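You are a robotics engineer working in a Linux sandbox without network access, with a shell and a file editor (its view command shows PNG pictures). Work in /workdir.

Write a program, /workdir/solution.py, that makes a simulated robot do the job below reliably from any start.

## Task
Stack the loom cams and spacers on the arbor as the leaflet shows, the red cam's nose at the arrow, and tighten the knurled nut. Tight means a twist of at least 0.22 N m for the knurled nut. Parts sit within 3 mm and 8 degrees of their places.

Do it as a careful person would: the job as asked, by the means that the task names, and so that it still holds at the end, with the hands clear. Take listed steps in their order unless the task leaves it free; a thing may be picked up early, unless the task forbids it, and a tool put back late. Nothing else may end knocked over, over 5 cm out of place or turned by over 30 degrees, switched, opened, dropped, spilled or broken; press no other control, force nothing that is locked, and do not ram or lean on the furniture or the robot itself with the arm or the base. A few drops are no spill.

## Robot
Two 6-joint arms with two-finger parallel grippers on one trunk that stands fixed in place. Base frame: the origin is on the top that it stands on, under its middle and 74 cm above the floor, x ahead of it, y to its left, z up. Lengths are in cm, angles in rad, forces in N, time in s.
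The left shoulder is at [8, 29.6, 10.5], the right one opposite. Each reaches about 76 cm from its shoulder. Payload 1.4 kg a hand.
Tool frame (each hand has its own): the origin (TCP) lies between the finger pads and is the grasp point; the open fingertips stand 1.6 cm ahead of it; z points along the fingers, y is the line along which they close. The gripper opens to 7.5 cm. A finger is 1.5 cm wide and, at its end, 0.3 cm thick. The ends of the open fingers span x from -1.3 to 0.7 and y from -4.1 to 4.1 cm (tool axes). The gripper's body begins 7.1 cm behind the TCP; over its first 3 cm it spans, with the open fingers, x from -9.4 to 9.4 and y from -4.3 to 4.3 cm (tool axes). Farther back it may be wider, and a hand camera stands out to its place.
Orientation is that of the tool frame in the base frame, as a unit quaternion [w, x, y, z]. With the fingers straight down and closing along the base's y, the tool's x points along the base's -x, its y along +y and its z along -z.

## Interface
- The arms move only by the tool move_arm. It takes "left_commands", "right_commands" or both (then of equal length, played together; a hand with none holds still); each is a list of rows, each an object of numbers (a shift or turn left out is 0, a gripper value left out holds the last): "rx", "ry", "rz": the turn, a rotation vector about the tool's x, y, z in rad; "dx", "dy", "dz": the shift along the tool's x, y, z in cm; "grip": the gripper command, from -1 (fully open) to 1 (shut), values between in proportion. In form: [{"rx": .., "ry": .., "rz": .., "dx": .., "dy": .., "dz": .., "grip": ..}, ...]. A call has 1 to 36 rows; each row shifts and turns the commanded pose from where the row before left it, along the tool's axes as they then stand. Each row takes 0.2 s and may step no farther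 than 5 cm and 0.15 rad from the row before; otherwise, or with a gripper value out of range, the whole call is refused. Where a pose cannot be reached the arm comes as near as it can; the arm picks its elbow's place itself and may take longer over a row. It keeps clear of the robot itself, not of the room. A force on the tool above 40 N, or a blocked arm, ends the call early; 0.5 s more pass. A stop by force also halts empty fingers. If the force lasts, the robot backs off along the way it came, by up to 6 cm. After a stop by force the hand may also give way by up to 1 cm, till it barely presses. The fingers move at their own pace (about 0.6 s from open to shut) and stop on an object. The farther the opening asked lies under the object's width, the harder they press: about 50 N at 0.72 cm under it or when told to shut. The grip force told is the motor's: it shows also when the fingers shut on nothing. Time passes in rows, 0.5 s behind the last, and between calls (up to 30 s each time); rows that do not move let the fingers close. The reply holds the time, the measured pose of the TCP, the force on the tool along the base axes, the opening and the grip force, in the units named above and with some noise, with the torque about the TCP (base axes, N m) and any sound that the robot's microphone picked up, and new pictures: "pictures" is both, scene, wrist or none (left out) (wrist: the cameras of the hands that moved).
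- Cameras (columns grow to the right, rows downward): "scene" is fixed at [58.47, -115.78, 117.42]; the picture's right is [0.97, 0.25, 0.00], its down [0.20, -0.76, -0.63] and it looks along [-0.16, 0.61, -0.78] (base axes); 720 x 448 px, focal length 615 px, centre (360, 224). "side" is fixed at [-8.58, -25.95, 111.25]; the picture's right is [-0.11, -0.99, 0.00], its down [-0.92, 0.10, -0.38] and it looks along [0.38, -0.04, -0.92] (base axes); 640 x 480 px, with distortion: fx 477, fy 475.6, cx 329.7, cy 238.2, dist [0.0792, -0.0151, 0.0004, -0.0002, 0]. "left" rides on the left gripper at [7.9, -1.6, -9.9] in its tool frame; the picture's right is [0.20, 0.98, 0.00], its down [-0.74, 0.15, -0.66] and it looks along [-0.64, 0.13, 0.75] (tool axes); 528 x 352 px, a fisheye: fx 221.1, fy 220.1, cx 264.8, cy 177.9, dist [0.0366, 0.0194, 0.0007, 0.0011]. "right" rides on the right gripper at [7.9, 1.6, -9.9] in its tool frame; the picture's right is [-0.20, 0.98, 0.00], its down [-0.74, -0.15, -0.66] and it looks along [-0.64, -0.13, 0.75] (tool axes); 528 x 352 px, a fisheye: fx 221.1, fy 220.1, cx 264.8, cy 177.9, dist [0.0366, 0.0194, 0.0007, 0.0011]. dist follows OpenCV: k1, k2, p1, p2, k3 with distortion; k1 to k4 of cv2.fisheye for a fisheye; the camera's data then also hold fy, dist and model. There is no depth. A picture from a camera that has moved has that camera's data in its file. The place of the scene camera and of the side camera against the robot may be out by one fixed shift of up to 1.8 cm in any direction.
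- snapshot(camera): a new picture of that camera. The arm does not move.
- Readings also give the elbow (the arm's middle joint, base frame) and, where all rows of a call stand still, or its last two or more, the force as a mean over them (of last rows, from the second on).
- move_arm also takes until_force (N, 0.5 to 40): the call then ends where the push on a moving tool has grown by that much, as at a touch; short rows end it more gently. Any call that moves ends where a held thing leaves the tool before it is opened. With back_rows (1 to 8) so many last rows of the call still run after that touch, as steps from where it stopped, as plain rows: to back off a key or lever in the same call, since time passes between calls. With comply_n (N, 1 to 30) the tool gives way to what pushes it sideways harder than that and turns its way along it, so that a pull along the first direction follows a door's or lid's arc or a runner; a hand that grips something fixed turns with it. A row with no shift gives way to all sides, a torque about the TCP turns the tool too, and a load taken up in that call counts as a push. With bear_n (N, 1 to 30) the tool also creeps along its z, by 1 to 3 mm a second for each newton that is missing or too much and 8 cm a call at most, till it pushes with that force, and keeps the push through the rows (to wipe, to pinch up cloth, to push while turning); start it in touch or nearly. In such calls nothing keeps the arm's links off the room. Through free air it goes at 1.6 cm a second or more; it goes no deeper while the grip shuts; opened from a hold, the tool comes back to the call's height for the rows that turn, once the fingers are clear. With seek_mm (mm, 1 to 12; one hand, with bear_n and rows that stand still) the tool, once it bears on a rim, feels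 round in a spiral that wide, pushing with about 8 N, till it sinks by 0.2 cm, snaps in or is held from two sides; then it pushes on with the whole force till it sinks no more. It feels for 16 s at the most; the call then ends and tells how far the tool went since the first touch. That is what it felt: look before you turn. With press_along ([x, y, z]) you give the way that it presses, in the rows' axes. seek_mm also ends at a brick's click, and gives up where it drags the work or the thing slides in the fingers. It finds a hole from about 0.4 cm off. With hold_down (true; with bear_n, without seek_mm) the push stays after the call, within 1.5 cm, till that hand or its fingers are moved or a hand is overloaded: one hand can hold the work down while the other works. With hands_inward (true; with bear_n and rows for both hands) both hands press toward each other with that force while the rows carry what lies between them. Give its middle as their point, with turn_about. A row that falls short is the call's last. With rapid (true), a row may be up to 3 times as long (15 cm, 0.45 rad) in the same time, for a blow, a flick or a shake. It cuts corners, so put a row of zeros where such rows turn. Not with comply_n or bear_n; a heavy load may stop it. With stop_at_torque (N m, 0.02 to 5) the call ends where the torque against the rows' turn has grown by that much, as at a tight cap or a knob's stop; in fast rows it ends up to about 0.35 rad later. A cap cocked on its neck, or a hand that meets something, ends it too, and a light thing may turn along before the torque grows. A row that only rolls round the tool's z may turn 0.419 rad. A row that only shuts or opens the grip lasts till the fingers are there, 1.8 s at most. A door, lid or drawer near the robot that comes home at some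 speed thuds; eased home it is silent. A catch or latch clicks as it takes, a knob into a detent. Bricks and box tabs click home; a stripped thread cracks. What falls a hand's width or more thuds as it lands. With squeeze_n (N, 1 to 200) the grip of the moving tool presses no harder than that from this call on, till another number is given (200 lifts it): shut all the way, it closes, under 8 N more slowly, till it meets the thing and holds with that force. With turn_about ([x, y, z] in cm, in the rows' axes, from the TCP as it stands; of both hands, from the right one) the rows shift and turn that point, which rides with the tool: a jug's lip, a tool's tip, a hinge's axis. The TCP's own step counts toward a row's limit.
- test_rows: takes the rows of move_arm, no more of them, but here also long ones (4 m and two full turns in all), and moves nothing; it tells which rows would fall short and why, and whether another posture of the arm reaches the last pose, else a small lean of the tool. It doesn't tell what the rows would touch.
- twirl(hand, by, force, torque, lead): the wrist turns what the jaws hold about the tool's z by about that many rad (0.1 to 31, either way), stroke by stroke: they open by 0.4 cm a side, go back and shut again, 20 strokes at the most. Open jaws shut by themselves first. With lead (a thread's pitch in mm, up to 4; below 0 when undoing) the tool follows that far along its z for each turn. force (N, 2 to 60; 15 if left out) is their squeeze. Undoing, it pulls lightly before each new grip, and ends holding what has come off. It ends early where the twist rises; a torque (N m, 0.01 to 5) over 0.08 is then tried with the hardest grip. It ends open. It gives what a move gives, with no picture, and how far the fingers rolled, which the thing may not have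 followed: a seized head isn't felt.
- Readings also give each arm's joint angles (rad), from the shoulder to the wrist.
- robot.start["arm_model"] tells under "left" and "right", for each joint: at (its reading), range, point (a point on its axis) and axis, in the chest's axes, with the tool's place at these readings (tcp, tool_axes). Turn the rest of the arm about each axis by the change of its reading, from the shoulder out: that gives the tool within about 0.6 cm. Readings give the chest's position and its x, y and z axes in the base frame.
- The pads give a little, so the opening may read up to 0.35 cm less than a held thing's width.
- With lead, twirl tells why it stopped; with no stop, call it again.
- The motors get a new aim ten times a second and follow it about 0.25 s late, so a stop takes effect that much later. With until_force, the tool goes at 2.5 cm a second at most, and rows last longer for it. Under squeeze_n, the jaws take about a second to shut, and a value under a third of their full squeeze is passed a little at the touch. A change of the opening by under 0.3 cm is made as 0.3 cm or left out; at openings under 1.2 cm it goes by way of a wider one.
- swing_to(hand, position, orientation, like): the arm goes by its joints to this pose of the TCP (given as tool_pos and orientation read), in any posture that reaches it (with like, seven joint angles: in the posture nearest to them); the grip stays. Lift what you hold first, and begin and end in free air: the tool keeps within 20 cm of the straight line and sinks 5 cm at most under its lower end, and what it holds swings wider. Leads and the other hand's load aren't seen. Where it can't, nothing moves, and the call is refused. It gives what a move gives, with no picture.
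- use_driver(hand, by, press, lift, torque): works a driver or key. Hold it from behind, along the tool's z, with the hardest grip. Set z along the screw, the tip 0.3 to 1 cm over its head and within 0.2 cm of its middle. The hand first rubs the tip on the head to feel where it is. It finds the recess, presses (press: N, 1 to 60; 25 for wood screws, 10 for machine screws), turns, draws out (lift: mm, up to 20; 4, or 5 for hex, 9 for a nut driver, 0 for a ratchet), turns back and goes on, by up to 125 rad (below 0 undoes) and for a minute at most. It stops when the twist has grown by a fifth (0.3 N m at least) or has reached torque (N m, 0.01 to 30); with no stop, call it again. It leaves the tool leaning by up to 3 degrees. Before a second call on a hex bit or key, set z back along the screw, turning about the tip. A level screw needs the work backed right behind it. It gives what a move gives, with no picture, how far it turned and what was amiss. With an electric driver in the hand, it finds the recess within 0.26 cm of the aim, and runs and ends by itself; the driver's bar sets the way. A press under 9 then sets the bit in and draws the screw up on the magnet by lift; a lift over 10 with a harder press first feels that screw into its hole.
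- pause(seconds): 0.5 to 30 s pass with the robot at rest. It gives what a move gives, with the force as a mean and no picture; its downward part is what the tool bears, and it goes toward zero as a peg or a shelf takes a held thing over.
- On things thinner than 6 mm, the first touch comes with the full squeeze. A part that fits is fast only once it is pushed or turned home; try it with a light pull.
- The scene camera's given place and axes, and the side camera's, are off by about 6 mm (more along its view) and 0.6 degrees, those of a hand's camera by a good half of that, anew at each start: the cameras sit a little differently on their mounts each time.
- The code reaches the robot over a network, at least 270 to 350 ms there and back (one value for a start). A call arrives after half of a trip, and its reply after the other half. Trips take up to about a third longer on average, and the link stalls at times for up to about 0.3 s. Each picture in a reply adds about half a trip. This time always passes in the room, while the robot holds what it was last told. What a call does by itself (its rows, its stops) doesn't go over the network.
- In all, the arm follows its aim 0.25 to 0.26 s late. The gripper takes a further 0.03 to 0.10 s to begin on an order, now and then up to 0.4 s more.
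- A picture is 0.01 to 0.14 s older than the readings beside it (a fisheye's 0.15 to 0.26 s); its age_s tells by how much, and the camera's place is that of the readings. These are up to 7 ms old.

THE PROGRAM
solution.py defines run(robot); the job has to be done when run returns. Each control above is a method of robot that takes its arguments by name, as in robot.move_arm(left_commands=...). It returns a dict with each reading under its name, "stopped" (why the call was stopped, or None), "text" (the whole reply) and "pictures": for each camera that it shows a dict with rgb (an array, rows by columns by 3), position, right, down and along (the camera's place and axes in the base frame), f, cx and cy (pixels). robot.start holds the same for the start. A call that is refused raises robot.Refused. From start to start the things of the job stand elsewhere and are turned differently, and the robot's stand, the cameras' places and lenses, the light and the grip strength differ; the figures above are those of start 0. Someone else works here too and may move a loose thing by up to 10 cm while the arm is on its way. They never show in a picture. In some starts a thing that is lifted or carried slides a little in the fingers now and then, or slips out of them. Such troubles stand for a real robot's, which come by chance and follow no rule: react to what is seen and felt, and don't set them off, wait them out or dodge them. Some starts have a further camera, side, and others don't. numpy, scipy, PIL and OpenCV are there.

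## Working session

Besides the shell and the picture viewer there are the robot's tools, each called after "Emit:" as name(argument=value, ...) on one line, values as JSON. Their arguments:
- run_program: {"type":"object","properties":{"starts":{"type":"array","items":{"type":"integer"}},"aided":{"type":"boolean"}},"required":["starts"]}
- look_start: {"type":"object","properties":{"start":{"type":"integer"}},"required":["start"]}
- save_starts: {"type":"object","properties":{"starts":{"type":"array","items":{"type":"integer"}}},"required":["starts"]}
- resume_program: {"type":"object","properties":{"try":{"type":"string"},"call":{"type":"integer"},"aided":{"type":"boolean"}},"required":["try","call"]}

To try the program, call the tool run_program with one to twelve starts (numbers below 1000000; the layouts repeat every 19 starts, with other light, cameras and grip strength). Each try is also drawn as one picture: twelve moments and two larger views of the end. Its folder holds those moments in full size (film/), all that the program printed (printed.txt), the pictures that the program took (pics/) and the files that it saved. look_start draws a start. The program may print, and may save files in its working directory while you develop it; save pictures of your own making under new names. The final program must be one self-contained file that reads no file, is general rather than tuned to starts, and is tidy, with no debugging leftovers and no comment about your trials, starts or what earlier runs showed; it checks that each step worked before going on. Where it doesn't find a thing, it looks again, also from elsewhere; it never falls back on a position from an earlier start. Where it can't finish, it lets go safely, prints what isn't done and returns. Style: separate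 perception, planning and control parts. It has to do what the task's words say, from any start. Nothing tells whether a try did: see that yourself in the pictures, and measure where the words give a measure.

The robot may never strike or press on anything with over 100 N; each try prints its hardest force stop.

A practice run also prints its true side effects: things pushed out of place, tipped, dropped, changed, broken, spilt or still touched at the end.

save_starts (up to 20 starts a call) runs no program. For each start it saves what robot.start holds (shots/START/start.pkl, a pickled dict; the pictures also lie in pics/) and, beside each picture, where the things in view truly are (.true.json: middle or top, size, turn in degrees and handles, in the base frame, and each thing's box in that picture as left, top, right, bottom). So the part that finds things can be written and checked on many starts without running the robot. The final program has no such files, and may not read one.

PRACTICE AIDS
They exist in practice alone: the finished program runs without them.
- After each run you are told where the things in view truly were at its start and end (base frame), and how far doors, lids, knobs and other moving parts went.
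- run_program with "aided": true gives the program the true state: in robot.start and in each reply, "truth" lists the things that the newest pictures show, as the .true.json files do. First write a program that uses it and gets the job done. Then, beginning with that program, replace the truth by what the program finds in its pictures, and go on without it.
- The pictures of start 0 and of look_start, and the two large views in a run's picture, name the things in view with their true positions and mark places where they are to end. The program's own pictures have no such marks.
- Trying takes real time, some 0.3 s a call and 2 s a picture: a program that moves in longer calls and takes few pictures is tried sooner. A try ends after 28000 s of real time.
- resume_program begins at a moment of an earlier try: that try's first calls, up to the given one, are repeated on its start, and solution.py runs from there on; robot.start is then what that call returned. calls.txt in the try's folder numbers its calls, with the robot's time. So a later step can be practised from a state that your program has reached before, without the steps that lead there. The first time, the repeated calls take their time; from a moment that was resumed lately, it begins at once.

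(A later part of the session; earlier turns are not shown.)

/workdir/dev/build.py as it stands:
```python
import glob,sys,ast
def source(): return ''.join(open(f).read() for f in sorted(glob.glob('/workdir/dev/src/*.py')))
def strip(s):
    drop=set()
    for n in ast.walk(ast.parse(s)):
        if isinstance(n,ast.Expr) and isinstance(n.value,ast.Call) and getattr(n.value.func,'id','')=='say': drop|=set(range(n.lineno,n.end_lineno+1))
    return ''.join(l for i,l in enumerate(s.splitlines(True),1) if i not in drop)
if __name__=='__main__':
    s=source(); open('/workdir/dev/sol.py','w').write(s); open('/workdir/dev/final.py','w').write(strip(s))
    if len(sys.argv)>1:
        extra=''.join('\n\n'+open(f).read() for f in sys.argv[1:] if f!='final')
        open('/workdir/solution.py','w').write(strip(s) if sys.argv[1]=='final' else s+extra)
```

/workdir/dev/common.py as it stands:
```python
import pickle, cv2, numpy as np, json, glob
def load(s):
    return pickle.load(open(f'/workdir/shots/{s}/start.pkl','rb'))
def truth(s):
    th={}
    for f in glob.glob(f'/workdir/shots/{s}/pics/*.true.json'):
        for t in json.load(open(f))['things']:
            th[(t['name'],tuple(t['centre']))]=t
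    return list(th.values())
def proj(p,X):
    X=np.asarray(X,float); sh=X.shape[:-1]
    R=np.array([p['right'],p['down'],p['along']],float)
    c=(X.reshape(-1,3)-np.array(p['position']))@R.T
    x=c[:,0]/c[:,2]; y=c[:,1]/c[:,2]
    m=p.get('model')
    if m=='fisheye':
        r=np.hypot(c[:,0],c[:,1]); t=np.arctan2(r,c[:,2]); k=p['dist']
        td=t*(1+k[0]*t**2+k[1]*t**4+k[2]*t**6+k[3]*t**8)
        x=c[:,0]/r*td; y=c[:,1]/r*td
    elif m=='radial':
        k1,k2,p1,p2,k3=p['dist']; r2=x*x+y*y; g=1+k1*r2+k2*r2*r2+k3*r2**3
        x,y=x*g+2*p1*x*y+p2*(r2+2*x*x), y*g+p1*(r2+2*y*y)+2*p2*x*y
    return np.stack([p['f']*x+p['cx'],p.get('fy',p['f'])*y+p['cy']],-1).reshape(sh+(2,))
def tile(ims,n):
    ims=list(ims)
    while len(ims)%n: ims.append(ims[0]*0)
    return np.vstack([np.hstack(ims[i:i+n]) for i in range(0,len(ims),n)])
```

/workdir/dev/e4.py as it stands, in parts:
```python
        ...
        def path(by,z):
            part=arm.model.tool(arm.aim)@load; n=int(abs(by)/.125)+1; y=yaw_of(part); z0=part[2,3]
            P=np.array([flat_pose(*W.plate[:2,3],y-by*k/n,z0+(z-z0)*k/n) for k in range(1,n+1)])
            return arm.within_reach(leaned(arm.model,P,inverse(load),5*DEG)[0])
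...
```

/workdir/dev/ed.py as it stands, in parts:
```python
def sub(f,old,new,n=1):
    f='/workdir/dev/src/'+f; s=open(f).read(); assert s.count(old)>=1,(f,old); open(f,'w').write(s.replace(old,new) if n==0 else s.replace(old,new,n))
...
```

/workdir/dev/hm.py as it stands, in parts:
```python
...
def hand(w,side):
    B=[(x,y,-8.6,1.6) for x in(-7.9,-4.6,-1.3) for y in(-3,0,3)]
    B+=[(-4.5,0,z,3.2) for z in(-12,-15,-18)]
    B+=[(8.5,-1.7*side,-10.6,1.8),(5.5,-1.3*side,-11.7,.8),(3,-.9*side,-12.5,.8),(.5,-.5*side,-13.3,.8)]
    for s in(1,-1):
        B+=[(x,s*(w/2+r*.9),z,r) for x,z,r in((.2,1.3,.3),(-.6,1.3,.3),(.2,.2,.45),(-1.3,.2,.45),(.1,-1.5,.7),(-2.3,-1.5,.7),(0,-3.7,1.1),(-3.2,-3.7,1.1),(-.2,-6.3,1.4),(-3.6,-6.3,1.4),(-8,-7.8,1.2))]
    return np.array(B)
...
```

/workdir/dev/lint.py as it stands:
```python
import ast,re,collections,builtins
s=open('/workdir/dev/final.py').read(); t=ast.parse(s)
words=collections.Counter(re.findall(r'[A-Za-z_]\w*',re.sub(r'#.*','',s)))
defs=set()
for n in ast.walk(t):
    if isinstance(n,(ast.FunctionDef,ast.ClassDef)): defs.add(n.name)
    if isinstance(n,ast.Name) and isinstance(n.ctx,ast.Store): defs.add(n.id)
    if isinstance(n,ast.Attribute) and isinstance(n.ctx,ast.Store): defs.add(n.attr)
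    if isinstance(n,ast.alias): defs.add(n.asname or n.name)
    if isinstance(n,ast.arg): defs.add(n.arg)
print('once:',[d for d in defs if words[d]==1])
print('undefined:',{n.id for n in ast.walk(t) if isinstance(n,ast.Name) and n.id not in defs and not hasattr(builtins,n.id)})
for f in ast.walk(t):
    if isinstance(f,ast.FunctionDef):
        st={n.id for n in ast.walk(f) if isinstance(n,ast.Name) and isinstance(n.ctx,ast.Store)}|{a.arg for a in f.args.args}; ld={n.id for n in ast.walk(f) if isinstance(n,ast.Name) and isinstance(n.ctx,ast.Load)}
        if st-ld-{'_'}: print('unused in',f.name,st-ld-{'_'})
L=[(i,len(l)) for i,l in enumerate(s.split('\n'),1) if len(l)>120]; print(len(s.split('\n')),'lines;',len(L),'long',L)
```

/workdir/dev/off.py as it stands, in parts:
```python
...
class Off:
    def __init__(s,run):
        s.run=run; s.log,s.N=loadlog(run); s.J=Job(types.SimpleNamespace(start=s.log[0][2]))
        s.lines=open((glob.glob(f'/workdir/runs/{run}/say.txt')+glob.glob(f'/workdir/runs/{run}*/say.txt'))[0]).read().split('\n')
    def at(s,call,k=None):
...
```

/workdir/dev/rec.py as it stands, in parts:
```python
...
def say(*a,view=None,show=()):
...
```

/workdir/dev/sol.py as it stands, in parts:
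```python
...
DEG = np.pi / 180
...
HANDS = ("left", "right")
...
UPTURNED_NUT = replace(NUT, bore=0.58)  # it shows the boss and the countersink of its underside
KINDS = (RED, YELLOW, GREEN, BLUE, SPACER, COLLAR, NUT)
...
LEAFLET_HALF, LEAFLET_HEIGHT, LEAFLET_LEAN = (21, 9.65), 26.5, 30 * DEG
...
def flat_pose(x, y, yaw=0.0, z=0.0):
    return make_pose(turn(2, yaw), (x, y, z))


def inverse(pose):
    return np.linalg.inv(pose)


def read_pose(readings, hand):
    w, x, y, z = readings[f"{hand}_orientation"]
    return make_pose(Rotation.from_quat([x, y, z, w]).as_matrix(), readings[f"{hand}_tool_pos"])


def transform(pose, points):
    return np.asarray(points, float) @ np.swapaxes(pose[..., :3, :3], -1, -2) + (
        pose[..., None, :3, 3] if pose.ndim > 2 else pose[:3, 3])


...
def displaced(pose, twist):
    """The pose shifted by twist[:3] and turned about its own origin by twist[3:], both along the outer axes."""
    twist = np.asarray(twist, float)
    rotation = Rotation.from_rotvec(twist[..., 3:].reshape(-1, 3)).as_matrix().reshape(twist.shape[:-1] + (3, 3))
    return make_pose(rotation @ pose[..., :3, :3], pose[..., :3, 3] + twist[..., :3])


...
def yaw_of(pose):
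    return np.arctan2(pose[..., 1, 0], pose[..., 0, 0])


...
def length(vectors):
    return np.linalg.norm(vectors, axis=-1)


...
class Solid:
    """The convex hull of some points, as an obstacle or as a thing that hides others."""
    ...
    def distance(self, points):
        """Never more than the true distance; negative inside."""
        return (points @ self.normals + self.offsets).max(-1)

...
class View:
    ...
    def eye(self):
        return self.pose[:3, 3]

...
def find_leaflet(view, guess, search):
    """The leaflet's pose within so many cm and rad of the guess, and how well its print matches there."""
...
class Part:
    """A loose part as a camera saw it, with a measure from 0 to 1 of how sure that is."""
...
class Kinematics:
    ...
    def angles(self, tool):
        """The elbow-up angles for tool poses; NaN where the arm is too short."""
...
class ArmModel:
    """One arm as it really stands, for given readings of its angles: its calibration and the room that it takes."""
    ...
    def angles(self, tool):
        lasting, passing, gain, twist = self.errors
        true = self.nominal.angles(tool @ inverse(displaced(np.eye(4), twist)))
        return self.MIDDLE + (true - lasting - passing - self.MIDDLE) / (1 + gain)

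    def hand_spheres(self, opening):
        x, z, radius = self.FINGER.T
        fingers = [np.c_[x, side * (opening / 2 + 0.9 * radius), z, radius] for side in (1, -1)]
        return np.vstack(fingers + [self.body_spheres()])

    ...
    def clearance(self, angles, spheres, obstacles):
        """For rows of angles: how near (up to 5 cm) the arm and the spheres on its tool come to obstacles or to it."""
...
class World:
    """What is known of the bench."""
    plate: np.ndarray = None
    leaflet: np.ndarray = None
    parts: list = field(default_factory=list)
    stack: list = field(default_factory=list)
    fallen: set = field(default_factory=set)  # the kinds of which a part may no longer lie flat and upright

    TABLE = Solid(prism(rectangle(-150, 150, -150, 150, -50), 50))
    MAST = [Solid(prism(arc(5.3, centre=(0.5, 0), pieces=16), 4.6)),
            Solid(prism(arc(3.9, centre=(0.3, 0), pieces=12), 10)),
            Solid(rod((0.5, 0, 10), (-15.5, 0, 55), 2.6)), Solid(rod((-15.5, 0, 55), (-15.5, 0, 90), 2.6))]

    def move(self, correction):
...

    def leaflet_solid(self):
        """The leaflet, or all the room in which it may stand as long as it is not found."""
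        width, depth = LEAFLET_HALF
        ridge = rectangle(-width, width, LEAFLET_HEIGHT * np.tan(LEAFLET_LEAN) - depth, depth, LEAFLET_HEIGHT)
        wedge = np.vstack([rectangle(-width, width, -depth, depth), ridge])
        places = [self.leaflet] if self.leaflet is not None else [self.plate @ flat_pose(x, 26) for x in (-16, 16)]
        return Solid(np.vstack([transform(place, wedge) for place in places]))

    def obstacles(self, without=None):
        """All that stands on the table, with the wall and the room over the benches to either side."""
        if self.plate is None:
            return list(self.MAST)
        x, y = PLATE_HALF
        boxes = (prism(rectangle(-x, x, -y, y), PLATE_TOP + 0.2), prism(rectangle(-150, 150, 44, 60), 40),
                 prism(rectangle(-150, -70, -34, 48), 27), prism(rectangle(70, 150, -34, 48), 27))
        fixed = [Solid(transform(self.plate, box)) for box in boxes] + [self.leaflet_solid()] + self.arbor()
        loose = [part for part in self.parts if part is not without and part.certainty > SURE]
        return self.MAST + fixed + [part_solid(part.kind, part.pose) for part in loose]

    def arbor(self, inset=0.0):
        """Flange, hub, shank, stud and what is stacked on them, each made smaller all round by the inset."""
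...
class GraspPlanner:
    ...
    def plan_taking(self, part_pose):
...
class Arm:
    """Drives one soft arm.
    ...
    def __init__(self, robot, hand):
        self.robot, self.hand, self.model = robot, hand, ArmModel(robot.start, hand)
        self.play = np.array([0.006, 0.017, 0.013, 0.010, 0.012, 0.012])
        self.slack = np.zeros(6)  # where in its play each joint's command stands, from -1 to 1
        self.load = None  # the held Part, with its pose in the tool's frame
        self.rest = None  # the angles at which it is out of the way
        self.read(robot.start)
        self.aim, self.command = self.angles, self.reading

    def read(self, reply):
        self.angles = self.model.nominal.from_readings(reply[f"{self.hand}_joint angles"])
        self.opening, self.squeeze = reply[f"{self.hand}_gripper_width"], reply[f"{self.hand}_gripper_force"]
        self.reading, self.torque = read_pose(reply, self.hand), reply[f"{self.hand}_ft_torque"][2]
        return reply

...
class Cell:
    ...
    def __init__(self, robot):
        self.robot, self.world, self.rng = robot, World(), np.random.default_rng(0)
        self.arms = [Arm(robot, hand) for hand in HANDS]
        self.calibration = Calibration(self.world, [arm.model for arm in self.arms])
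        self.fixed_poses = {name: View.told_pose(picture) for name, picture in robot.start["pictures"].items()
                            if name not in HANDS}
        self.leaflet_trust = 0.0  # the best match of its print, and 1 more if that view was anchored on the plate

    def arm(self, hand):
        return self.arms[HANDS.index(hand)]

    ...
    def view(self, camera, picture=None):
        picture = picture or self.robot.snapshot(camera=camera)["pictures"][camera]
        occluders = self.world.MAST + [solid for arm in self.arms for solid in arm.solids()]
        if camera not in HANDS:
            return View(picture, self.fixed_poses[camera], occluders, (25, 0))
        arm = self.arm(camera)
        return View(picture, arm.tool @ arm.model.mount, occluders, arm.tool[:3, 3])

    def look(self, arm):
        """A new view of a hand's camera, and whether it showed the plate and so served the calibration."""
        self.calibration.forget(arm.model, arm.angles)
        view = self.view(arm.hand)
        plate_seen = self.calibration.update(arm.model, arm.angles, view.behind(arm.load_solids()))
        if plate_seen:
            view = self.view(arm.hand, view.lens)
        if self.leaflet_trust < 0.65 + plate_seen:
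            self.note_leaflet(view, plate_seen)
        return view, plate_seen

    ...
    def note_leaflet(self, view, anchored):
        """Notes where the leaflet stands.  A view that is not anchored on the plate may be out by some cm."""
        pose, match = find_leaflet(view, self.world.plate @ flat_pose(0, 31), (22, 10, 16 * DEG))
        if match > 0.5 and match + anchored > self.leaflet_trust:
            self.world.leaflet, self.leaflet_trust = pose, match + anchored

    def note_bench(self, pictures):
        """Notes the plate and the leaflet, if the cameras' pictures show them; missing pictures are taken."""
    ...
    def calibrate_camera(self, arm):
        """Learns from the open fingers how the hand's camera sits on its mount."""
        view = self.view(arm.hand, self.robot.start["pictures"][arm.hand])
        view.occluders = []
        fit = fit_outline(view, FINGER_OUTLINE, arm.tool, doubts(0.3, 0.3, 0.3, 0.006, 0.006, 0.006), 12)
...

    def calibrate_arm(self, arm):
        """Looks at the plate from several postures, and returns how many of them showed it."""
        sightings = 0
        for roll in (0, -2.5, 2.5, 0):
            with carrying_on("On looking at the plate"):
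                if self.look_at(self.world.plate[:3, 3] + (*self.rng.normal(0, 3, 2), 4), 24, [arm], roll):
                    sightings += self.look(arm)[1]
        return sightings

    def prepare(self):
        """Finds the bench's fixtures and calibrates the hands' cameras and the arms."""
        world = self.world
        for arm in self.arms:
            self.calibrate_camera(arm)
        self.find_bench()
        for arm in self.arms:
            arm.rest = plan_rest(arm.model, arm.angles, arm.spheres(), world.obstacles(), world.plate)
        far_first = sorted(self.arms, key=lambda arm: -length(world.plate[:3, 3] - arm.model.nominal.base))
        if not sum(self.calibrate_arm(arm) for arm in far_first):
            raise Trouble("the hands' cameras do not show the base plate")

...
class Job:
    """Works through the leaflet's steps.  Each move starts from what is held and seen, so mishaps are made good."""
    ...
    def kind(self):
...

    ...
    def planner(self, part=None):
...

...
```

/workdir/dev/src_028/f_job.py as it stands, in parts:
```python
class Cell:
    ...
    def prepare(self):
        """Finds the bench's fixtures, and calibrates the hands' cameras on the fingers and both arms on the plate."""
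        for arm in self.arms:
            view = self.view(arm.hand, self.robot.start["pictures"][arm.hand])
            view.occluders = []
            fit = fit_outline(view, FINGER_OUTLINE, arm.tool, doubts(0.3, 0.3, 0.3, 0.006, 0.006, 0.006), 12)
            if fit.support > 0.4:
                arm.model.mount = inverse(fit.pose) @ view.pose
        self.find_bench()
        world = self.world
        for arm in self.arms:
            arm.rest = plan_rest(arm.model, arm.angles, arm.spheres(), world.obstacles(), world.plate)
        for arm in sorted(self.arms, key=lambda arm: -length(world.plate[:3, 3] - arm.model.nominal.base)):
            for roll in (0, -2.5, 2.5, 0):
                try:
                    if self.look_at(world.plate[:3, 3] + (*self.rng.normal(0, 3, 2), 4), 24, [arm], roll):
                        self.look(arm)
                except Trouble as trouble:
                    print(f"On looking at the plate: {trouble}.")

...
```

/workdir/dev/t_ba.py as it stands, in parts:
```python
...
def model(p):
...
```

```bash
cd /workdir; export OMP_NUM_THREADS=1 OPENBLAS_NUM_THREADS=1; cat dev/t_leaf3.py; ls runs/033_start14 runs/032_start2090; cat runs/033_start14/printed.txt | head; grep -n "leaflet" -r runs/033_start14/printed.txt | head; ls shots | head -50; python - <<'E'
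import json,glob
for s in (13,14):
    for f in glob.glob(f'/workdir/shots/{s}/pics/*scene.true.json')+glob.glob(f'/workdir/shots/{s}/*scene*.true.json'):
        T=json.load(open(f)); T=T if isinstance(T,list) else T.get('things',T)
        print(s,[t for t in T if 'leaf' in str(t.get('name'))])
E
```

```text
from off import *
import time
TR={'029_start13':(54.6,3.5,-131),'029_start10':(55.4,18.5,-89),'029_start14':(58.9,10.2,-90),'029_start9':(60.1,4.3,-96),'028_start25':(50.5,-3.7,-138)}
for run,tr in TR.items():
    O=Off(run); first=[n[0] for n in O.N if n[1]=='state'][0]; O.at(first); out=[]; t=time.time(); cnt=0
    for j in range(1,first+90):
        n,k,r=O.log[j]
        if not r.get('pictures'): continue
        if j>=first: v=O.at(j)
        else:
            last=[r for _,_,r in O.log[:j+1] if 'left_joint angles' in r][-1]
            for a in O.J.cell.arms: a.read(last)
            v=O.J.cell.view(*list(r['pictures'].items())[0])
        W=O.J.world; pose,m=find_leaflet(v,W.plate@flat_pose(0,31),(22,10,16*DEG)); cnt+=1
        d=transform(inverse(flat_pose(tr[0],tr[1],tr[2]*DEG)),pose[:3,3])
        out.append(f'{j}{list(r["pictures"])[0][0]}:{m:.2f}/{d[0]:.1f},{d[1]:.1f}/{yaw_of(pose)/DEG-tr[2]:.0f}')
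    print(run,first,f'{(time.time()-t)/cnt:.1f}s',' '.join(out))
runs/032_start2090:
calls.txt
film
film.png
log.pkl
pics
pics0.pkl
pics1.pkl
pics2.pkl
printed.txt
say.txt
solution.py

runs/033_start14:
calls.txt
film
film.png
log.pkl
pics
pics0.pkl
pics1.pkl
pics2.pkl
pics3.pkl
printed.txt
say.txt
solution.py
Step 1: the left arm stopped short: stopped in row 8 (left hand): the held thing left the tool; the commanded pose is now the measured one.
Step 2: the left arm stopped short: stopped in row 16 (left hand): the held thing left the tool; the commanded pose is now the measured one.

                                  ~~~~^^^
  File "solution.py", line 2137, in flip
    arm=H.take(part,g); part=H.set_down(arm,spot); J.cell.look(arm); truth('flip')
                                                                     ~~~~~^^^^^^^^
  File "solution.py", line 2131, in truth
    W=JOB.world; T=[r for _,_,r in REC.log if r.get('truth')][-1]['truth']; say('TRUTH',tag,[(t['name'][:6],t['centre'],t['yaw'],t['tilt']) for t in T if 'leaf' not in t['name'] and 3<t.get('tilt',0)<170])
                   ~~~~~~~~~~~~~~~~~~~~~~~~~~~~~~~~~~~~~~~~~~^^^^
0
1
10
11
12
13
14
15
16
17
18
19
2
20
21
22
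23
24
25
26
27
28
29
3
30
31
32
33
34
35
36
37
38
4
5
6
7
8
9
13 [{'name': 'cam leaflet', 'centre': [54.5, 3.4, 13.3], 'size': [42.0, 19.3, 26.5], 'yaw': -131.0, 'tilt': 0, 'foot_top_z': [0.0, 26.5], 'box': [419, 2, 647, 268]}]
14 [{'name': 'cam leaflet', 'centre': [58.9, 10.2, 13.3], 'size': [42.0, 19.3, 26.5], 'yaw': -90.0, 'tilt': 0, 'foot_top_z': [0.0, 26.5], 'box': [95, 75, 310, 300]}]
```

```bash
cd /workdir; export OMP_NUM_THREADS=1 OPENBLAS_NUM_THREADS=1; cat dev/vw.py | head -30; cat > dev/t_lf2.py <<'E'
from off import *
import json,os,re
def truth(s):
    for f in glob.glob(f'/workdir/shots/{s}/pics/*.true.json')+glob.glob(f'/workdir/shots/{s}/*.true.json'):
        T=json.load(open(f)); T=T if isinstance(T,list) else T.get('things',T)
        for t in T:
            if 'leaf' in str(t.get('name')): return t['centre'][0],t['centre'][1],t['yaw']
if __name__=='__main__':
    for s in range(19): print(s,truth(s),truth(s+19))
E
cd dev; python t_lf2.py; ls ../runs | tail -45 | tr '\n' ' '; df -h /workdir | tail -1
```

```text
"""python dev/vw.py RUN idx... : overlays of noted views"""
import sys,pickle,glob,cv2,numpy as np
sys.path.insert(0,'/workdir/dev'); from common import tile
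def loadlog(run):
    f=(glob.glob(f'/workdir/runs/{run}/log.pkl')+glob.glob(f'/workdir/runs/{run}*/log.pkl'))[0]; log,N=pickle.load(open(f,'rb'))
    P=[x for i in range(len(glob.glob(f[:-7]+'pics*.pkl'))) for x in pickle.load(open(f[:-7]+f'pics{i}.pkl','rb'))]
    for _,_,r in log:
        for p in (r.get('pictures') or {}).values():
            if isinstance(p['rgb'],int): p['rgb']=P[p['rgb']]
            if isinstance(p['rgb'],bytes): p['rgb']=cv2.imdecode(np.frombuffer(p['rgb'],np.uint8),1)
    return log,N
def draw(log,n,crop,scale):
    i,_,line,pose,pts,_=n; j=i
    while not log[j][2].get('pictures'): j-=1
    im=list(log[j][2]['pictures'].values())[0]['rgb'][:,:,::-1]; im=cv2.resize(im,None,fx=scale,fy=scale,interpolation=cv2.INTER_CUBIC)
    for P,s in pts:
        for u,ok in zip(P,s):
            x,y=np.round((u+.5)*scale-.5).astype(int)
            if ok and 0<=x<im.shape[1]-1 and 0<=y<im.shape[0]-1: im[y:y+1+(scale>2),x:x+2]=(255,0,255)
    if crop: im=cv2.getRectSubPix(im,(int(2*crop*scale),)*2,tuple(map(float,pts[0][0].mean(0)*scale)))
    cv2.putText(im,line[:40],(3,14),0,.45,(0,0,255)); return im
if __name__=='__main__':
    a=sys.argv[1:]; crop=0; scale=1.5; cols=2
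    if a[0]=='-c': crop=int(a[1]); scale=150/crop; cols=5; a=a[2:]
    ims=[]
    for x in a:
        if '_' in x: log,N=loadlog(x); continue
        ims+=[draw(log,n,crop,scale) for n in N if n[1]=='view' and (n[0]==int(x) if x.isdigit() else x in n[2])]
    cv2.imwrite('/workdir/v/a.png',tile(ims[:30],cols)); print(len(ims))
0 (61.1, -5.9, -41.0) (61.1, -5.9, -41.0)
1 (54.6, 15.2, -95.0) (54.6, 15.2, -95.0)
2 (51.0, 6.8, -86.0) (50.9, 6.8, -86.0)
3 None None
4 (54.0, 14.7, -96.0) (54.0, 14.7, -96.0)
5 (60.3, 2.9, -91.0) (60.3, 2.9, -91.0)
6 (50.5, -3.7, -138.0) (50.5, -3.7, -138.0)
7 (54.9, 18.0, -88.0) (54.9, 18.0, -88.0)
8 (59.9, 24.6, -93.0) (59.9, 24.6, -93.0)
9 (60.1, 4.3, -96.0) (60.1, 4.3, -96.0)
10 (55.4, 18.5, -89.0) (55.4, 18.5, -89.0)
11 (57.3, 2.4, -80.0) (57.3, 2.4, -80.0)
12 (59.7, 18.6, -95.0) (59.7, 18.6, -95.0)
13 (54.5, 3.4, -131.0) (54.5, 3.4, -131.0)
14 (58.9, 10.2, -90.0) (58.9, 10.2, -90.0)
15 (59.1, 12.5, -87.0) (59.1, 12.5, -87.0)
16 (55.8, 12.1, -86.0) (55.8, 12.1, -86.0)
17 (53.8, 8.6, -97.0) (53.8, 8.6, -97.0)
18 (57.7, -8.2, -88.0) (57.7, -8.2, -88.0)
028_start7 028_start9 029_start10 029_start13 029_start14 029_start9 030_start100 030_start101 030_start102 030_start103 030_start104 030_start105 030_start106 030_start107 030_start108 030_start109 030_start110 030_start111 031_start112 031_start113 031_start114 031_start115 031_start116 031_start117 031_start118 031_start120 031_start123 031_start124 031_start127 031_start128 032_start2090 032_start2091 032_start2092 032_start2093 032_start2094 032_start2095 032_start2096 032_start2099 032_start2103 032_start2105 032_start2107 032_start2108 033_start13 033_start14 033_start9 /dev/vda        252G  5.2G   76G   7% /
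```

```bash
cd /workdir/dev; export OMP_NUM_THREADS=1 OPENBLAS_NUM_THREADS=1; cat > t_lf3.py <<'E'
from off import *
from t_lf2 import truth
import os,sys
for d in sorted(glob.glob('/workdir/runs/03[0-9]_start*')):
    run=os.path.basename(d)
    if len(sys.argv)>1 and not run.startswith(tuple(sys.argv[1:])): continue
    if not os.path.exists(d+'/log.pkl'): continue
    s=int(run.split('start')[1]); tr=truth(s%19)
    log,N=pickle.load(open(d+'/log.pkl','rb')); S=[n for n in N if n[1]=='state']
    if tr is None: Lp=S[-1][2]['leaflet']
    else: Lp=flat_pose(tr[0],tr[1],tr[2]*DEG)
    if Lp is None: print(run,'no leaflet at all'); continue
    L=World(S[-1][2]['plate'],Lp).leaflet_solid()
    M={h:ArmModel({**log[0][2]},h) for h in HANDS}; op={h:7.5 for h in HANDS}; last=log[0][2]; out=[]
    for h,x in zip(HANDS,S[-1][2]['arms']): M[h].errors=x['errors'].copy(); M[h].errors[1]=0
    for j,(n,k,r) in enumerate(log):
        if n=='move_arm':
            h=list(k)[0].split('_')[0]; cmd=read_pose(last,h); A=[]
            for row in list(k.values())[0]:
                cmd=cmd@displaced(np.eye(4),[row.get(x,0) for x in Arm.STEP_KEYS]); A.append(M[h].nominal.angles(cmd))
            A=np.array(A); A=A[~np.isnan(A).any(1)]
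            if len(A):
                c=M[h].clearance(A,M[h].hand_spheres(r[f'{h}_gripper_width']),[L]); own=M[h].clearance(A,M[h].hand_spheres(r[f'{h}_gripper_width']),[])
                c=np.where(c<own-1e-6,c,5)
                out.append((round(c.min(),1),j,h[0],len(A)))
        if 'left_joint angles' in r: last=r
    est=[x[2]['leaflet'] for x in (S[0],S[-1])]
    print(run,s%19,'first state',S[0][0],[None if e is None else np.round(transform(inverse(Lp),e[:3,3])[:2],1).tolist() for e in est],[tuple(map(lambda v:v if isinstance(v,(int,str)) else float(v),o)) for o in sorted(out)[:3]])
E
python t_lf3.py
```

```text
030_start100 5 first state 27 [[0.5, 0.1], [0.2, 0.3]] [(0.9, 373, 'r', 2), (1.0, 369, 'r', 6), (1.7, 371, 'r', 2)]
030_start101 6 first state 24 [[0.4, -0.2], [0.8, -0.3]] [(1.4, 2, 'r', 36), (2.8, 224, 'l', 4), (3.3, 9, 'r', 33)]
030_start102 7 first state 29 [[0.3, 0.5], [0.1, 0.6]] [(2.1, 153, 'l', 36), (2.5, 154, 'l', 1), (2.5, 164, 'l', 2)]
030_start103 8 first state 27 [[-0.7, 1.1], [-0.8, 1.2]] [(2.1, 378, 'l', 36), (2.7, 350, 'l', 4), (2.9, 343, 'l', 31)]
030_start104 9 first state 26 [[-0.2, -0.0], [-0.8, -0.3]] [(4.0, 111, 'r', 5), (4.4, 113, 'r', 2), (4.9, 109, 'r', 6)]
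030_start105 10 first state 29 [[0.0, 1.1], [0.6, 1.0]] [(1.0, 241, 'l', 4), (1.6, 232, 'l', 31), (1.7, 238, 'l', 5)]
030_start106 11 first state 29 [[-1.2, -0.3], [-1.3, -0.3]] [(2.8, 89, 'l', 36), (2.9, 392, 'l', 30), (3.6, 76, 'l', 20)]
030_start107 12 first state 27 [[-0.1, -1.3], [-0.1, -1.3]] [(3.3, 252, 'l', 2), (3.5, 245, 'l', 36), (3.8, 248, 'l', 6)]
030_start108 13 first state 24 [[0.0, 1.6], [-0.0, 1.7]] [(1.7, 2, 'r', 36), (3.4, 9, 'r', 35), (4.3, 228, 'l', 3)]
030_start109 14 first state 30 [[-0.3, 0.4], [-0.4, 0.6]] [(0.9, 291, 'l', 4), (1.3, 289, 'l', 7), (1.6, 293, 'l', 2)]
030_start110 15 first state 31 [[-0.0, 1.9], [0.0, 1.9]] [(1.3, 38, 'l', 4), (1.3, 213, 'l', 5), (2.0, 35, 'l', 5)]
030_start111 16 first state 30 [[0.2, 1.2], [0.7, 1.3]] [(0.9, 220, 'l', 35), (1.7, 210, 'l', 36), (2.0, 215, 'l', 5)]
031_start112 17 first state 29 [[0.1, -0.2], [0.5, -0.3]] [(1.8, 368, 'r', 6), (1.8, 371, 'r', 5), (2.1, 369, 'r', 2)]
031_start113 18 first state 32 [[-0.4, 0.5], [-0.6, 0.4]] [(1.1, 334, 'r', 4), (1.8, 336, 'r', 2), (1.9, 331, 'r', 7)]
031_start114 0 first state 23 [[1.1, 0.5], [1.1, 0.5]] [(0.1, 223, 'r', 6), (0.2, 225, 'r', 2), (0.2, 227, 'r', 4)]
031_start115 1 first state 61 [[-0.4, 1.3], [-0.3, 1.4]] [(1.6, 321, 'l', 30), (2.2, 374, 'r', 2), (2.2, 376, 'r', 2)]
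031_start116 2 first state 28 [[-0.1, 1.5], [-0.0, 1.7]] [(1.3, 1, 'l', 34), (1.6, 311, 'l', 29), (1.7, 318, 'l', 4)]
031_start117 3 first state 27 [[0.3, -0.4], [0.0, -0.0]] [(1.3, 2, 'r', 36), (2.5, 354, 'r', 12), (3.4, 359, 'l', 30)]
031_start118 4 first state 32 [[-0.6, 0.2], [0.1, 0.3]] [(2.8, 398, 'r', 4), (3.1, 393, 'r', 36), (3.4, 396, 'r', 7)]
031_start120 6 first state 23 [[-0.2, 0.2], [0.5, 0.3]] [(1.7, 2, 'r', 36), (2.7, 97, 'l', 5), (3.2, 103, 'l', 3)]
031_start123 9 first state 26 [[-1.6, -0.5], [-1.8, -0.5]] [(0.3, 190, 'l', 5), (0.5, 194, 'l', 2), (0.9, 177, 'l', 6)]
031_start124 10 first state 29 [[0.1, 0.4], [0.6, 0.4]] [(1.5, 216, 'l', 5), (1.7, 207, 'l', 35), (1.7, 214, 'l', 2)]
031_start127 13 first state 23 [[-0.9, 1.0], [-0.6, 1.3]] [(1.6, 2, 'r', 36), (2.7, 104, 'r', 34), (3.0, 107, 'r', 34)]
031_start128 14 first state 31 [[0.2, 0.4], [-0.2, 0.5]] [(0.0, 301, 'l', 4), (0.8, 303, 'l', 2), (1.1, 305, 'l', 2)]
032_start2090 0 first state 26 [[0.9, 0.7], [0.9, 0.6]] [(0.3, 207, 'r', 4), (0.3, 213, 'r', 2), (0.3, 217, 'r', 2)]
032_start2091 1 first state 30 [[-1.0, 1.4], [-0.9, 1.4]] [(2.1, 384, 'r', 16), (3.2, 369, 'r', 5), (3.3, 332, 'l', 34)]
032_start2092 2 first state 29 [[0.2, 1.5], [-0.2, 1.8]] [(1.5, 1, 'l', 32), (1.8, 331, 'l', 28), (1.8, 415, 'l', 36)]
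032_start2093 3 first state 27 [[-0.2, -0.4], [-0.0, 0.0]] [(0.6, 2, 'r', 36), (1.8, 111, 'r', 25), (2.8, 114, 'r', 25)]
032_start2094 4 first state 30 [[0.2, 0.3], [0.6, 0.2]] [(2.9, 314, 'r', 36), (2.9, 319, 'r', 4), (3.3, 317, 'r', 7)]
032_start2095 5 first state 31 [[0.5, 0.5], [0.3, 0.4]] [(3.2, 348, 'r', 5), (4.0, 350, 'r', 3), (4.0, 352, 'r', 2)]
032_start2096 6 first state 27 [[1.2, 1.2], [1.3, 1.2]] [(0.6, 2, 'r', 36), (2.2, 288, 'r', 36), (3.2, 9, 'r', 36)]
032_start2099 9 first state 31 [[-0.4, -0.3], [-0.7, -0.3]] [(4.0, 120, 'r', 5), (4.5, 122, 'r', 2), (5.0, 1, 'l', 29)]
032_start2103 13 first state 24 [[-0.1, 1.2], [-0.1, 1.2]] [(1.1, 2, 'r', 36), (3.4, 9, 'r', 36), (4.4, 234, 'l', 4)]
032_start2105 15 first state 32 [[0.0, 2.0], [0.0, 1.9]] [(1.4, 39, 'l', 5), (1.9, 41, 'l', 2), (2.0, 36, 'l', 5)]
032_start2107 17 first state 30 [[0.2, 0.4], [0.7, 0.2]] [(1.5, 398, 'r', 3), (2.1, 409, 'r', 36), (2.3, 394, 'r', 17)]
032_start2108 18 first state 31 [[0.7, 0.5], [0.5, 0.4]] [(1.4, 285, 'r', 4), (2.0, 283, 'r', 7), (2.2, 278, 'r', 33)]
033_start13 13 first state 40 [[-16.2, -9.3], [-15.9, -9.1]] [(-0.8, 8, 'r', 36), (2.8, 138, 'r', 36), (3.7, 15, 'r', 36)]
033_start14 14 first state 37 [[-1.5, 0.3], [-2.1, 0.5]] [(0.3, 70, 'l', 5), (0.7, 72, 'l', 2), (1.1, 487, 'l', 4)]
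033_start9 9 first state 39 [[-1.5, -0.3], [-1.4, -0.3]] [(5.0, 1, 'l', 29), (5.0, 2, 'r', 25), (5.0, 4, 'r', 36)]
```

```bash
cd /workdir/dev; export OMP_NUM_THREADS=1 OPENBLAS_NUM_THREADS=1; cat > t_lf4.py <<'E'
from off import *
from t_lf2 import truth
import os,sys,time
res=[]
for run in sys.argv[2:]:
    s=int(run.split('start')[1]); tr=truth(s%19); O=Off(run); S=[n for n in O.N if n[1]=='state']
    Lp=S[-1][2]['leaflet'] if tr is None else flat_pose(tr[0],tr[1],tr[2]*DEG)
    first=S[0][0]; calls=[j for j in range(first,len(O.log)) if O.log[j][2].get('pictures')]
    plans=[int(l.split()[0]) for l in O.lines if ' plan ' in l]
    calls=sorted(set(calls[::4]+[c for c in calls if c in plans]))
    t=time.time()
    for j in calls:
        v=O.at(j); W=O.J.world
        if not v.on_hand: continue
        pose,m=find_leaflet(v,W.plate@flat_pose(0,31),(22,10,16*DEG)); d=transform(inverse(Lp),pose[:3,3])
        corner=max(length(transform(inverse(Lp)@pose,(x,-9.65,0))-(x,-9.65,0)) for x in (-21,21))
        res.append((run,j,m,d[0],d[1],corner,j in plans))
    print(run,len(calls),time.time()-t,flush=True)
pickle.dump(res,open(sys.argv[1],'wb'))
E
(timeout 560 python t_lf4.py /tmp/l1.pkl 032_start2090 032_start2091 032_start2092 032_start2093 032_start2094 032_start2095 & timeout 560 python t_lf4.py /tmp/l2.pkl 032_start2096 032_start2099 032_start2103 032_start2105 032_start2107 032_start2108; wait)
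python - <<'E'
import pickle,numpy as np
R=pickle.load(open('/tmp/l1.pkl','rb'))+pickle.load(open('/tmp/l2.pkl','rb'))
m=np.array([r[2] for r in R]); c=np.array([r[5] for r in R])
for lo,hi in ((0,.3),(.3,.4),(.4,.45),(.45,.5),(.5,.55),(.55,.6),(.6,.65),(.65,.7),(.7,1)):
    k=(m>=lo)&(m<hi); print(lo,hi,k.sum(),np.round(np.percentile(c[k],[50,90,100]),1) if k.any() else '')
print([(r[0],r[1],round(r[2],2),round(r[5],1)) for r in R if r[2]>.45 and r[5]>2.5])
E
```

```text
032_start2090 40 17.932480335235596
032_start2096 36 25.411252737045288
032_start2091 43 32.34963631629944
032_start2099 40 29.91175365447998
032_start2103 34 14.611727714538574
032_start2092 46 38.404183864593506
032_start2105 40 33.54598069190979
032_start2093 41 28.144980669021606
032_start2107 42 36.593661308288574
032_start2094 39 35.99588465690613
032_start2108 38 21.65046191215515
032_start2095 46 40.676567792892456
0 0.3 165 [19.8 34.2 42.8]
0.3 0.4 96 [ 4.4 24.3 34.1]
0.4 0.45 40 [1.8 4.5 7.9]
0.45 0.5 36 [1.8 3.8 7.4]
0.5 0.55 38 [1.4 2.8 3.7]
0.55 0.6 26 [1.7 2.4 2.8]
0.6 0.65 26 [1.  1.8 2.9]
0.65 0.7 35 [1.1 2.3 2.9]
0.7 1 22 [1.4 2.1 2.2]
[('032_start2090', 174, np.float64(0.49), np.float64(3.0)), ('032_start2091', 318, np.float64(0.55), np.float64(3.1)), ('032_start2091', 405, np.float64(0.51), np.float64(3.6)), ('032_start2092', 123, np.float64(0.56), np.float64(2.8)), ('032_start2092', 184, np.float64(0.52), np.float64(2.7)), ('032_start2092', 347, np.float64(0.51), np.float64(3.1)), ('032_start2093', 379, np.float64(0.48), np.float64(7.4)), ('032_start2094', 233, np.float64(0.47), np.float64(3.4)), ('032_start2094', 285, np.float64(0.47), np.float64(2.6)), ('032_start2095', 287, np.float64(0.47), np.float64(4.1)), ('032_start2099', 245, np.float64(0.54), np.float64(3.7)), ('032_start2099',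 324, np.float64(0.47), np.float64(4.6)), ('032_start2099', 376, np.float64(0.47), np.float64(3.6)), ('032_start2103', 249, np.float64(0.5), np.float64(2.7)), ('032_start2105', 54, np.float64(0.66), np.float64(2.6)), ('032_start2105', 117, np.float64(0.64), np.float64(2.9)), ('032_start2105', 157, np.float64(0.5), np.float64(3.6)), ('032_start2105', 185, np.float64(0.66), np.float64(2.9)), ('032_start2105', 339, np.float64(0.6), np.float64(2.6)), ('032_start2107', 131, np.float64(0.47), np.float64(3.5)), ('032_start2107', 442, np.float64(0.5), np.float64(6.9)), ('032_start2107', 455, np.float64(0.47), np.float64(3.2)), ('032_start2108', 144, np.float64(0.46), np.float64(3.5))]
```

```bash
cd /workdir/dev; export OMP_NUM_THREADS=1 OPENBLAS_NUM_THREADS=1; cat > t_lf5.py <<'E'
from off import *
from t_lf2 import truth
import os
for s in range(39):
    st=pickle.load(open(f'/workdir/shots/{s}/start.pkl','rb')); out=[]
    for drop in (0,1):
        if drop and not st['pictures'].pop('side',None): continue
        J=Job(types.SimpleNamespace(start=st)); C=J.cell; W=J.world
        for a in C.arms: C.calibrate_camera(a)
        C.note_bench(st['pictures']); tr=truth(s%19)
        if W.plate is None: out.append('no plate'); continue
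        Lp=None if tr is None else flat_pose(tr[0],tr[1],tr[2]*DEG)
        if not out and Lp is not None: out.append(f'true in plate {np.round(transform(inverse(W.plate),Lp[:3,3])[:2],1)} {(yaw_of(inverse(W.plate)@Lp)/DEG):.0f}')
        if W.leaflet is None: out.append('None')
        elif Lp is None: out.append(f'est {W.leaflet[:2,3]} in plate {np.round(transform(inverse(W.plate),W.leaflet[:3,3])[:2],1)}')
        else: out.append(f'{C.leaflet_trust:.2f} err {np.round(transform(inverse(Lp),W.leaflet[:3,3])[:2],1)} {(yaw_of(inverse(Lp)@W.leaflet)/DEG):.0f}')
    print(s,s%19,' | '.join(out),flush=True)
E
timeout 570 python t_lf5.py
```

```text
0 0 true in plate [ 6.6 31.1] 4 | 0.96 err [-2.1  0.6] 1 | 0.95 err [-2.1  0.4] 1
1 1 true in plate [-1.1 33.7] -5 | 0.82 err [ 0.2 -0.6] -1 | 0.74 err [-2.  1.] -0
2 2 true in plate [ 2.4 33.4] 4 | 0.87 err [0.2 1.2] -1 | None
3 3 est [62.14  7.99] in plate [-10.6  30. ] | est [61.83  7.92] in plate [-10.   31.5]
4 4 true in plate [-10.5  32. ] -6 | 0.80 err [-2.5 -0.4] 0 | 0.80 err [-2.5 -0.4] -0
5 5 true in plate [ 0.8 33.3] -1 | 0.93 err [0.3 0.3] -0 | 0.69 err [1.6 2.3] -4
6 6 true in plate [ 6.5 31.7] -3 | 0.91 err [0.3 2.4] -1 | 0.90 err [-0.5 -0.2] -0
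7 7 true in plate [-4.7 32.8] 2 | 0.70 err [0.7 0.7] -0 | None
8 8 true in plate [-6.4 33.9] -4 | 0.81 err [0.9 0.6] -0 | 0.75 err [ 0.9 -0.4] 1
9 9 true in plate [ 4.2 33.4] -6 | 0.91 err [0.8 0.1] 0 | None
10 10 true in plate [-12.9  34.4] 1 | 0.60 err [3.5 3. ] -2 | None
11 11 true in plate [ 6.4 29.8] 10 | 0.88 err [0.3 1.2] -0 | 0.66 err [-1.2  2.6] 1
12 12 true in plate [ 0.3 31.7] -5 | 0.83 err [-0.5  1.8] -0 | 0.83 err [-0.5  1.8] -0
13 13 true in plate [-2.2 28.4] 4 | 0.88 err [0.2 1.1] -1 | no plate
14 14 true in plate [ 0.  32.1] -0 | 0.87 err [-1.1  0. ] 1 | no plate
15 15 true in plate [-2.7 31.3] 3 | 0.88 err [-1.2  1.8] -0 | 0.88 err [-1.2  1.8] -0
16 16 no plate | no plate
17 17 true in plate [ 0.5 31.2] -7 | 0.91 err [-0.3  1.3] -0 | 0.85 err [1.5 0.3] 1
18 18 true in plate [12.  30.1] 2 | 0.87 err [0.6 1.4] -0 | 0.61 err [-0.   0.2] 1
19 0 true in plate [ 6.7 31.9] 4 | 0.95 err [-1.6  2.1] 1 | 0.94 err [-1.4  2.3] 0
20 1 true in plate [-0.3 32.8] -5 | 0.82 err [-0.7  0. ] -0 | None
21 2 true in plate [ 0.2 32.3] 4 | 0.87 err [0.4 0.7] -0 | 0.57 err [2.7 2.1] -2
22 3 est [61.64  7.86] in plate [-10.5  31.1] | est [62.17  6.72] in plate [-10.   31.5]
23 4 true in plate [-10.4  31.7] -6 | 0.81 err [-2.2  0.4] -0 | 0.80 err [-2.4  0.7] 0
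24 5 true in plate [ 2.1 33.3] -1 | 0.89 err [-1.2  0.7] -0 | None
25 6 true in plate [ 6.4 30.8] -2 | 0.92 err [-0.9  1.2] -1 | 0.92 err [-0.9  1.2] -1
26 7 true in plate [-3.3 33.8] 2 | 0.77 err [-0.2 -0.2] 0 | 0.63 err [0.  1.9] -1
27 8 true in plate [-7.4 34.7] -3 | 0.78 err [0.7 1.4] 0 | 0.72 err [ 2.5 -1.6] -1
28 9 true in plate [ 2.7 32.4] -5 | 0.88 err [2.2 1.8] -1 | 0.79 err [-2.3  3.3] 1
29 10 true in plate [-10.5  33.5] 1 | 0.70 err [0.5 1.5] -0 | 0.70 err [0.9 1.7] -2
30 11 true in plate [ 7.3 31.1] 10 | 0.95 err [-0.7 -0.3] 0 | 0.73 err [-1.   0.2] -0
31 12 true in plate [ 0.2 31.7] -5 | 0.82 err [-1.8  0.6] -0 | 0.82 err [-1.9  1. ] -0
32 13 true in plate [-0.9 30. ] 4 | 0.81 err [-0.5  0.6] -1 | 0.77 err [-1.2 -0.4] 0
33 14 true in plate [-0.6 31.1] -0 | 0.89 err [0.1 0.9] 0 | 0.86 err [-0.9  1.9] 1
34 15 true in plate [-3.6 31.8] 3 | 0.89 err [0.2 0.8] 0 | 0.77 err [-1.3  2.4] 1
35 16 true in plate [-3.9 29. ] 4 | 0.75 err [0.9 0.4] -1 | 0.70 err [0.5 1.8] -2
36 17 true in plate [-0.6 31.7] -7 | 0.90 err [0.9 0.8] 0 | 0.59 err [-4.5  2.7] 2
37 18 true in plate [12.9 31.8] 2 | 0.90 err [-0.4 -0.7] 0 | 0.80 err [1.5 0.6] -0
38 0 true in plate [ 5.7 31.2] 4 | 0.97 err [0.9 1.3] 0 | 0.94 err [-0.9  3.6] -1
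```

```bash
cd /workdir/dev; export OMP_NUM_THREADS=1 OPENBLAS_NUM_THREADS=1; cat ed.py; python - <<'E'
from ed import *
sub('c_kin','''    leaflet: np.ndarray = None
''','''    leaflet: np.ndarray = None
    leaflet_trust: float = 0.0  # the best match of its print, and 1 more if that view was anchored on the plate
''')
sub('c_kin','''    def leaflet_solid(self):
        """The leaflet, or all the room in which it may stand as long as it is not found."""
        width, depth = LEAFLET_HALF
''','''    def leaflet_solid(self, margin=0.0):
        """The leaflet, or all the room in which it may stand as long as it is not found."""
        width, depth = np.add(LEAFLET_HALF, margin)
''')
sub('c_kin','''        fixed = [Solid(transform(self.plate, box)) for box in boxes] + [self.leaflet_solid()] + self.arbor()
''','''        leaflet = self.leaflet_solid(5.0 if 0 < self.leaflet_trust < 1 else 1.0)
        fixed = [Solid(transform(self.plate, box)) for box in boxes] + [leaflet] + self.arbor()
''')
sub('f_job','''        self.leaflet_trust = 0.0  # the best match of its print, and 1 more if that view was anchored on the plate
''','')
sub('f_job','''            view = self.view(arm.hand, view.lens)
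        if self.leaflet_trust < 0.65 + plate_seen:
            self.note_leaflet(view, plate_seen)
''','''            view, arm.sightings = self.view(arm.hand, view.lens), arm.sightings + 1
        anchored = plate_seen or arm.sightings >= 3
        if self.world.leaflet_trust < 0.65 + anchored:
            self.note_leaflet(view, anchored)
''')
sub('f_job','''        if match > 0.5 and match + anchored > self.leaflet_trust:
            self.world.leaflet, self.leaflet_trust = pose, match + anchored
''','''        if match > 0.5 and match + anchored > self.world.leaflet_trust:
            self.world.leaflet, self.world.leaflet_trust = pose, match + anchored
            say("leaflet", pose[:2, 3], yaw_of(pose) / DEG, match + anchored)
''')
sub('f_job','''        """Looks at the plate from several postures, and returns how many of them showed it."""
        sightings = 0
        for roll''','''        """Looks at the plate from several postures."""
        for roll''')
sub('f_job','''                    sightings += self.look(arm)[1]
        return sightings
''','''                    self.look(arm)
''')
sub('f_job','''        far_first = sorted(self.arms, key=lambda arm: -length(world.plate[:3, 3] - arm.model.nominal.base))
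        if not sum(self.calibrate_arm(arm) for arm in far_first):
''','''        for arm in sorted(self.arms, key=lambda arm: -length(world.plate[:3, 3] - arm.model.nominal.base)):
            self.calibrate_arm(arm)
        if not any(arm.sightings for arm in self.arms):
''')
sub('e_ctl','''        self.rest = None  # the angles at which it is out of the way
''','''        self.rest = None  # the angles at which it is out of the way
        self.sightings = 0  # how many of its camera's pictures have served its calibration
''')
E
cd ..; python dev/build.py; python dev/lint.py; cat > dev/t_lf6.py <<'E'
from off import *
import os
margin=[1.0]; orig=World.leaflet_solid
for d in sorted(glob.glob('/workdir/runs/03[012]_start*'))[int(sys.argv[1])::2]:
    run=os.path.basename(d); log,N=pickle.load(open(d+'/log.pkl','rb')); lines=open(d+'/say.txt').read().split('\n')
    J=Job(types.SimpleNamespace(start=log[0][2])); W=J.world; pp=lambda p:None if p is None else Part((*KINDS,UPTURNED_NUT)[p[0]],*p[1:])
    for l in lines:
        if ' plan ' not in l: continue
        call=int(l.split()[0]); S=[n for n in N if n[1]=='state' and n[0]<=call][-1][2]
        W.plate,W.leaflet,W.parts,W.stack=S['plate'],S['leaflet'],[pp(p) for p in S['parts']],[KINDS[k] for k in S['stack']]; W.leaflet_trust=1.7
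        for a,x in zip(J.cell.arms,S['arms']): a.model.errors,a.model.mount,a.rest=x['errors'].copy(),x['mount'],x['rest']
        xy=np.array(l[l.index('[')+1:l.index(']')].split(),float); part=min([p for p in W.parts if p.kind.name==J.kind.name],key=lambda p:length(p.pose[:3,3]-xy))
        if part.askew or part.kind is UPTURNED_NUT or W.leaflet_solid().distance(part.pose[:3,3])>16: continue
        out=[]
        for m in (0.0,1.0):
            World.leaflet_solid=lambda s,margin=0,m=m:orig(s,m)
            J.cell.rng=np.random.default_rng(0); c,g,spot=J.planner(part).plan_taking(part.pose); out.append((round(float(c),1),g.model.hand[0],round(np.arcsin(g.pose[2,0])/DEG),round(yaw_of(g.pose)/DEG),spot is not None))
        World.leaflet_solid=orig
        if out[1][0]-out[0][0]>0.3: print(run,int(run.split('start')[1])%19,J.kind.name,round(W.leaflet_solid().distance(part.pose[:3,3]),1),out,flush=True)
E
cd dev; (timeout 560 python t_lf6.py 0 & timeout 560 python t_lf6.py 1; wait)
```

```text
def sub(f,old,new,n=1):
    f='/workdir/dev/src/'+f; s=open(f).read(); assert s.count(old)>=1,(f,old); open(f,'w').write(s.replace(old,new) if n==0 else s.replace(old,new,n))
def cut(f,a,b,new):
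    f='/workdir/dev/src/'+f; s=open(f).read(); i=s.index(a); j=s.index(b,i) if b else len(s); open(f,'w').write(s[:i]+new+s[j:])
once: ['__add__']
undefined: {'trouble', 'refusal'}
2059 lines; 0 long []Traceback (most recent call last):
  File "<stdin>", line 2, in <module>
  File "/workdir/dev/ed.py", line 2, in sub
    f='/workdir/dev/src/'+f; s=open(f).read(); assert s.count(old)>=1,(f,old); open(f,'w').write(s.replace(old,new) if n==0 else s.replace(old,new,n))
                               ~~~~^^^
FileNotFoundError: [Errno 2] No such file or directory: '/workdir/dev/src/c_kin'
Traceback (most recent call last):
  File "/workdir/dev/t_lf6.py", line 17, in <module>
    J.cell.rng=np.random.default_rng(0); c,g,spot=J.planner(part).plan_taking(part.pose); out.append((round(float(c),1),g.model.hand[0],round(np.arcsin(g.pose[2,0])/DEG),round(yaw_of(g.pose)/DEG),spot is not None))
                                                  ~~~~~~~~~^^^^^^
  File "/workdir/dev/sol.py", line 1924, in planner
    obstacles = {arm.model: self.world.obstacles(part) + cell.other(arm).solids_at_rest() for arm in cell.arms}
                            ~~~~~~~~~~~~~~~~~~~~^^^^^^
  File "/workdir/dev/sol.py", line 966, in obstacles
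    fixed = [Solid(transform(self.plate, box)) for box in boxes] + [self.leaflet_solid()] + self.arbor()
                                                                    ~~~~~~~~~~~~~~~~~~^^
  File "/workdir/dev/t_lf6.py", line 16, in <lambda>
    World.leaflet_solid=lambda s,margin=0,m=m:orig(s,m)
                                              ~~~~^^^^^
TypeError: World.leaflet_solid() takes 1 positional argument but 2 were given
Traceback (most recent call last):
  File "/workdir/dev/t_lf6.py", line 17, in <module>
    J.cell.rng=np.random.default_rng(0); c,g,spot=J.planner(part).plan_taking(part.pose); out.append((round(float(c),1),g.model.hand[0],round(np.arcsin(g.pose[2,0])/DEG),round(yaw_of(g.pose)/DEG),spot is not None))
                                                  ~~~~~~~~~^^^^^^
  File "/workdir/dev/sol.py", line 1924, in planner
    obstacles = {arm.model: self.world.obstacles(part) + cell.other(arm).solids_at_rest() for arm in cell.arms}
                            ~~~~~~~~~~~~~~~~~~~~^^^^^^
  File "/workdir/dev/sol.py", line 966, in obstacles
    fixed = [Solid(transform(self.plate, box)) for box in boxes] + [self.leaflet_solid()] + self.arbor()
                                                                    ~~~~~~~~~~~~~~~~~~^^
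  File "/workdir/dev/t_lf6.py", line 16, in <lambda>
    World.leaflet_solid=lambda s,margin=0,m=m:orig(s,m)
                                              ~~~~^^^^^
TypeError: World.leaflet_solid() takes 1 positional argument but 2 were given
```

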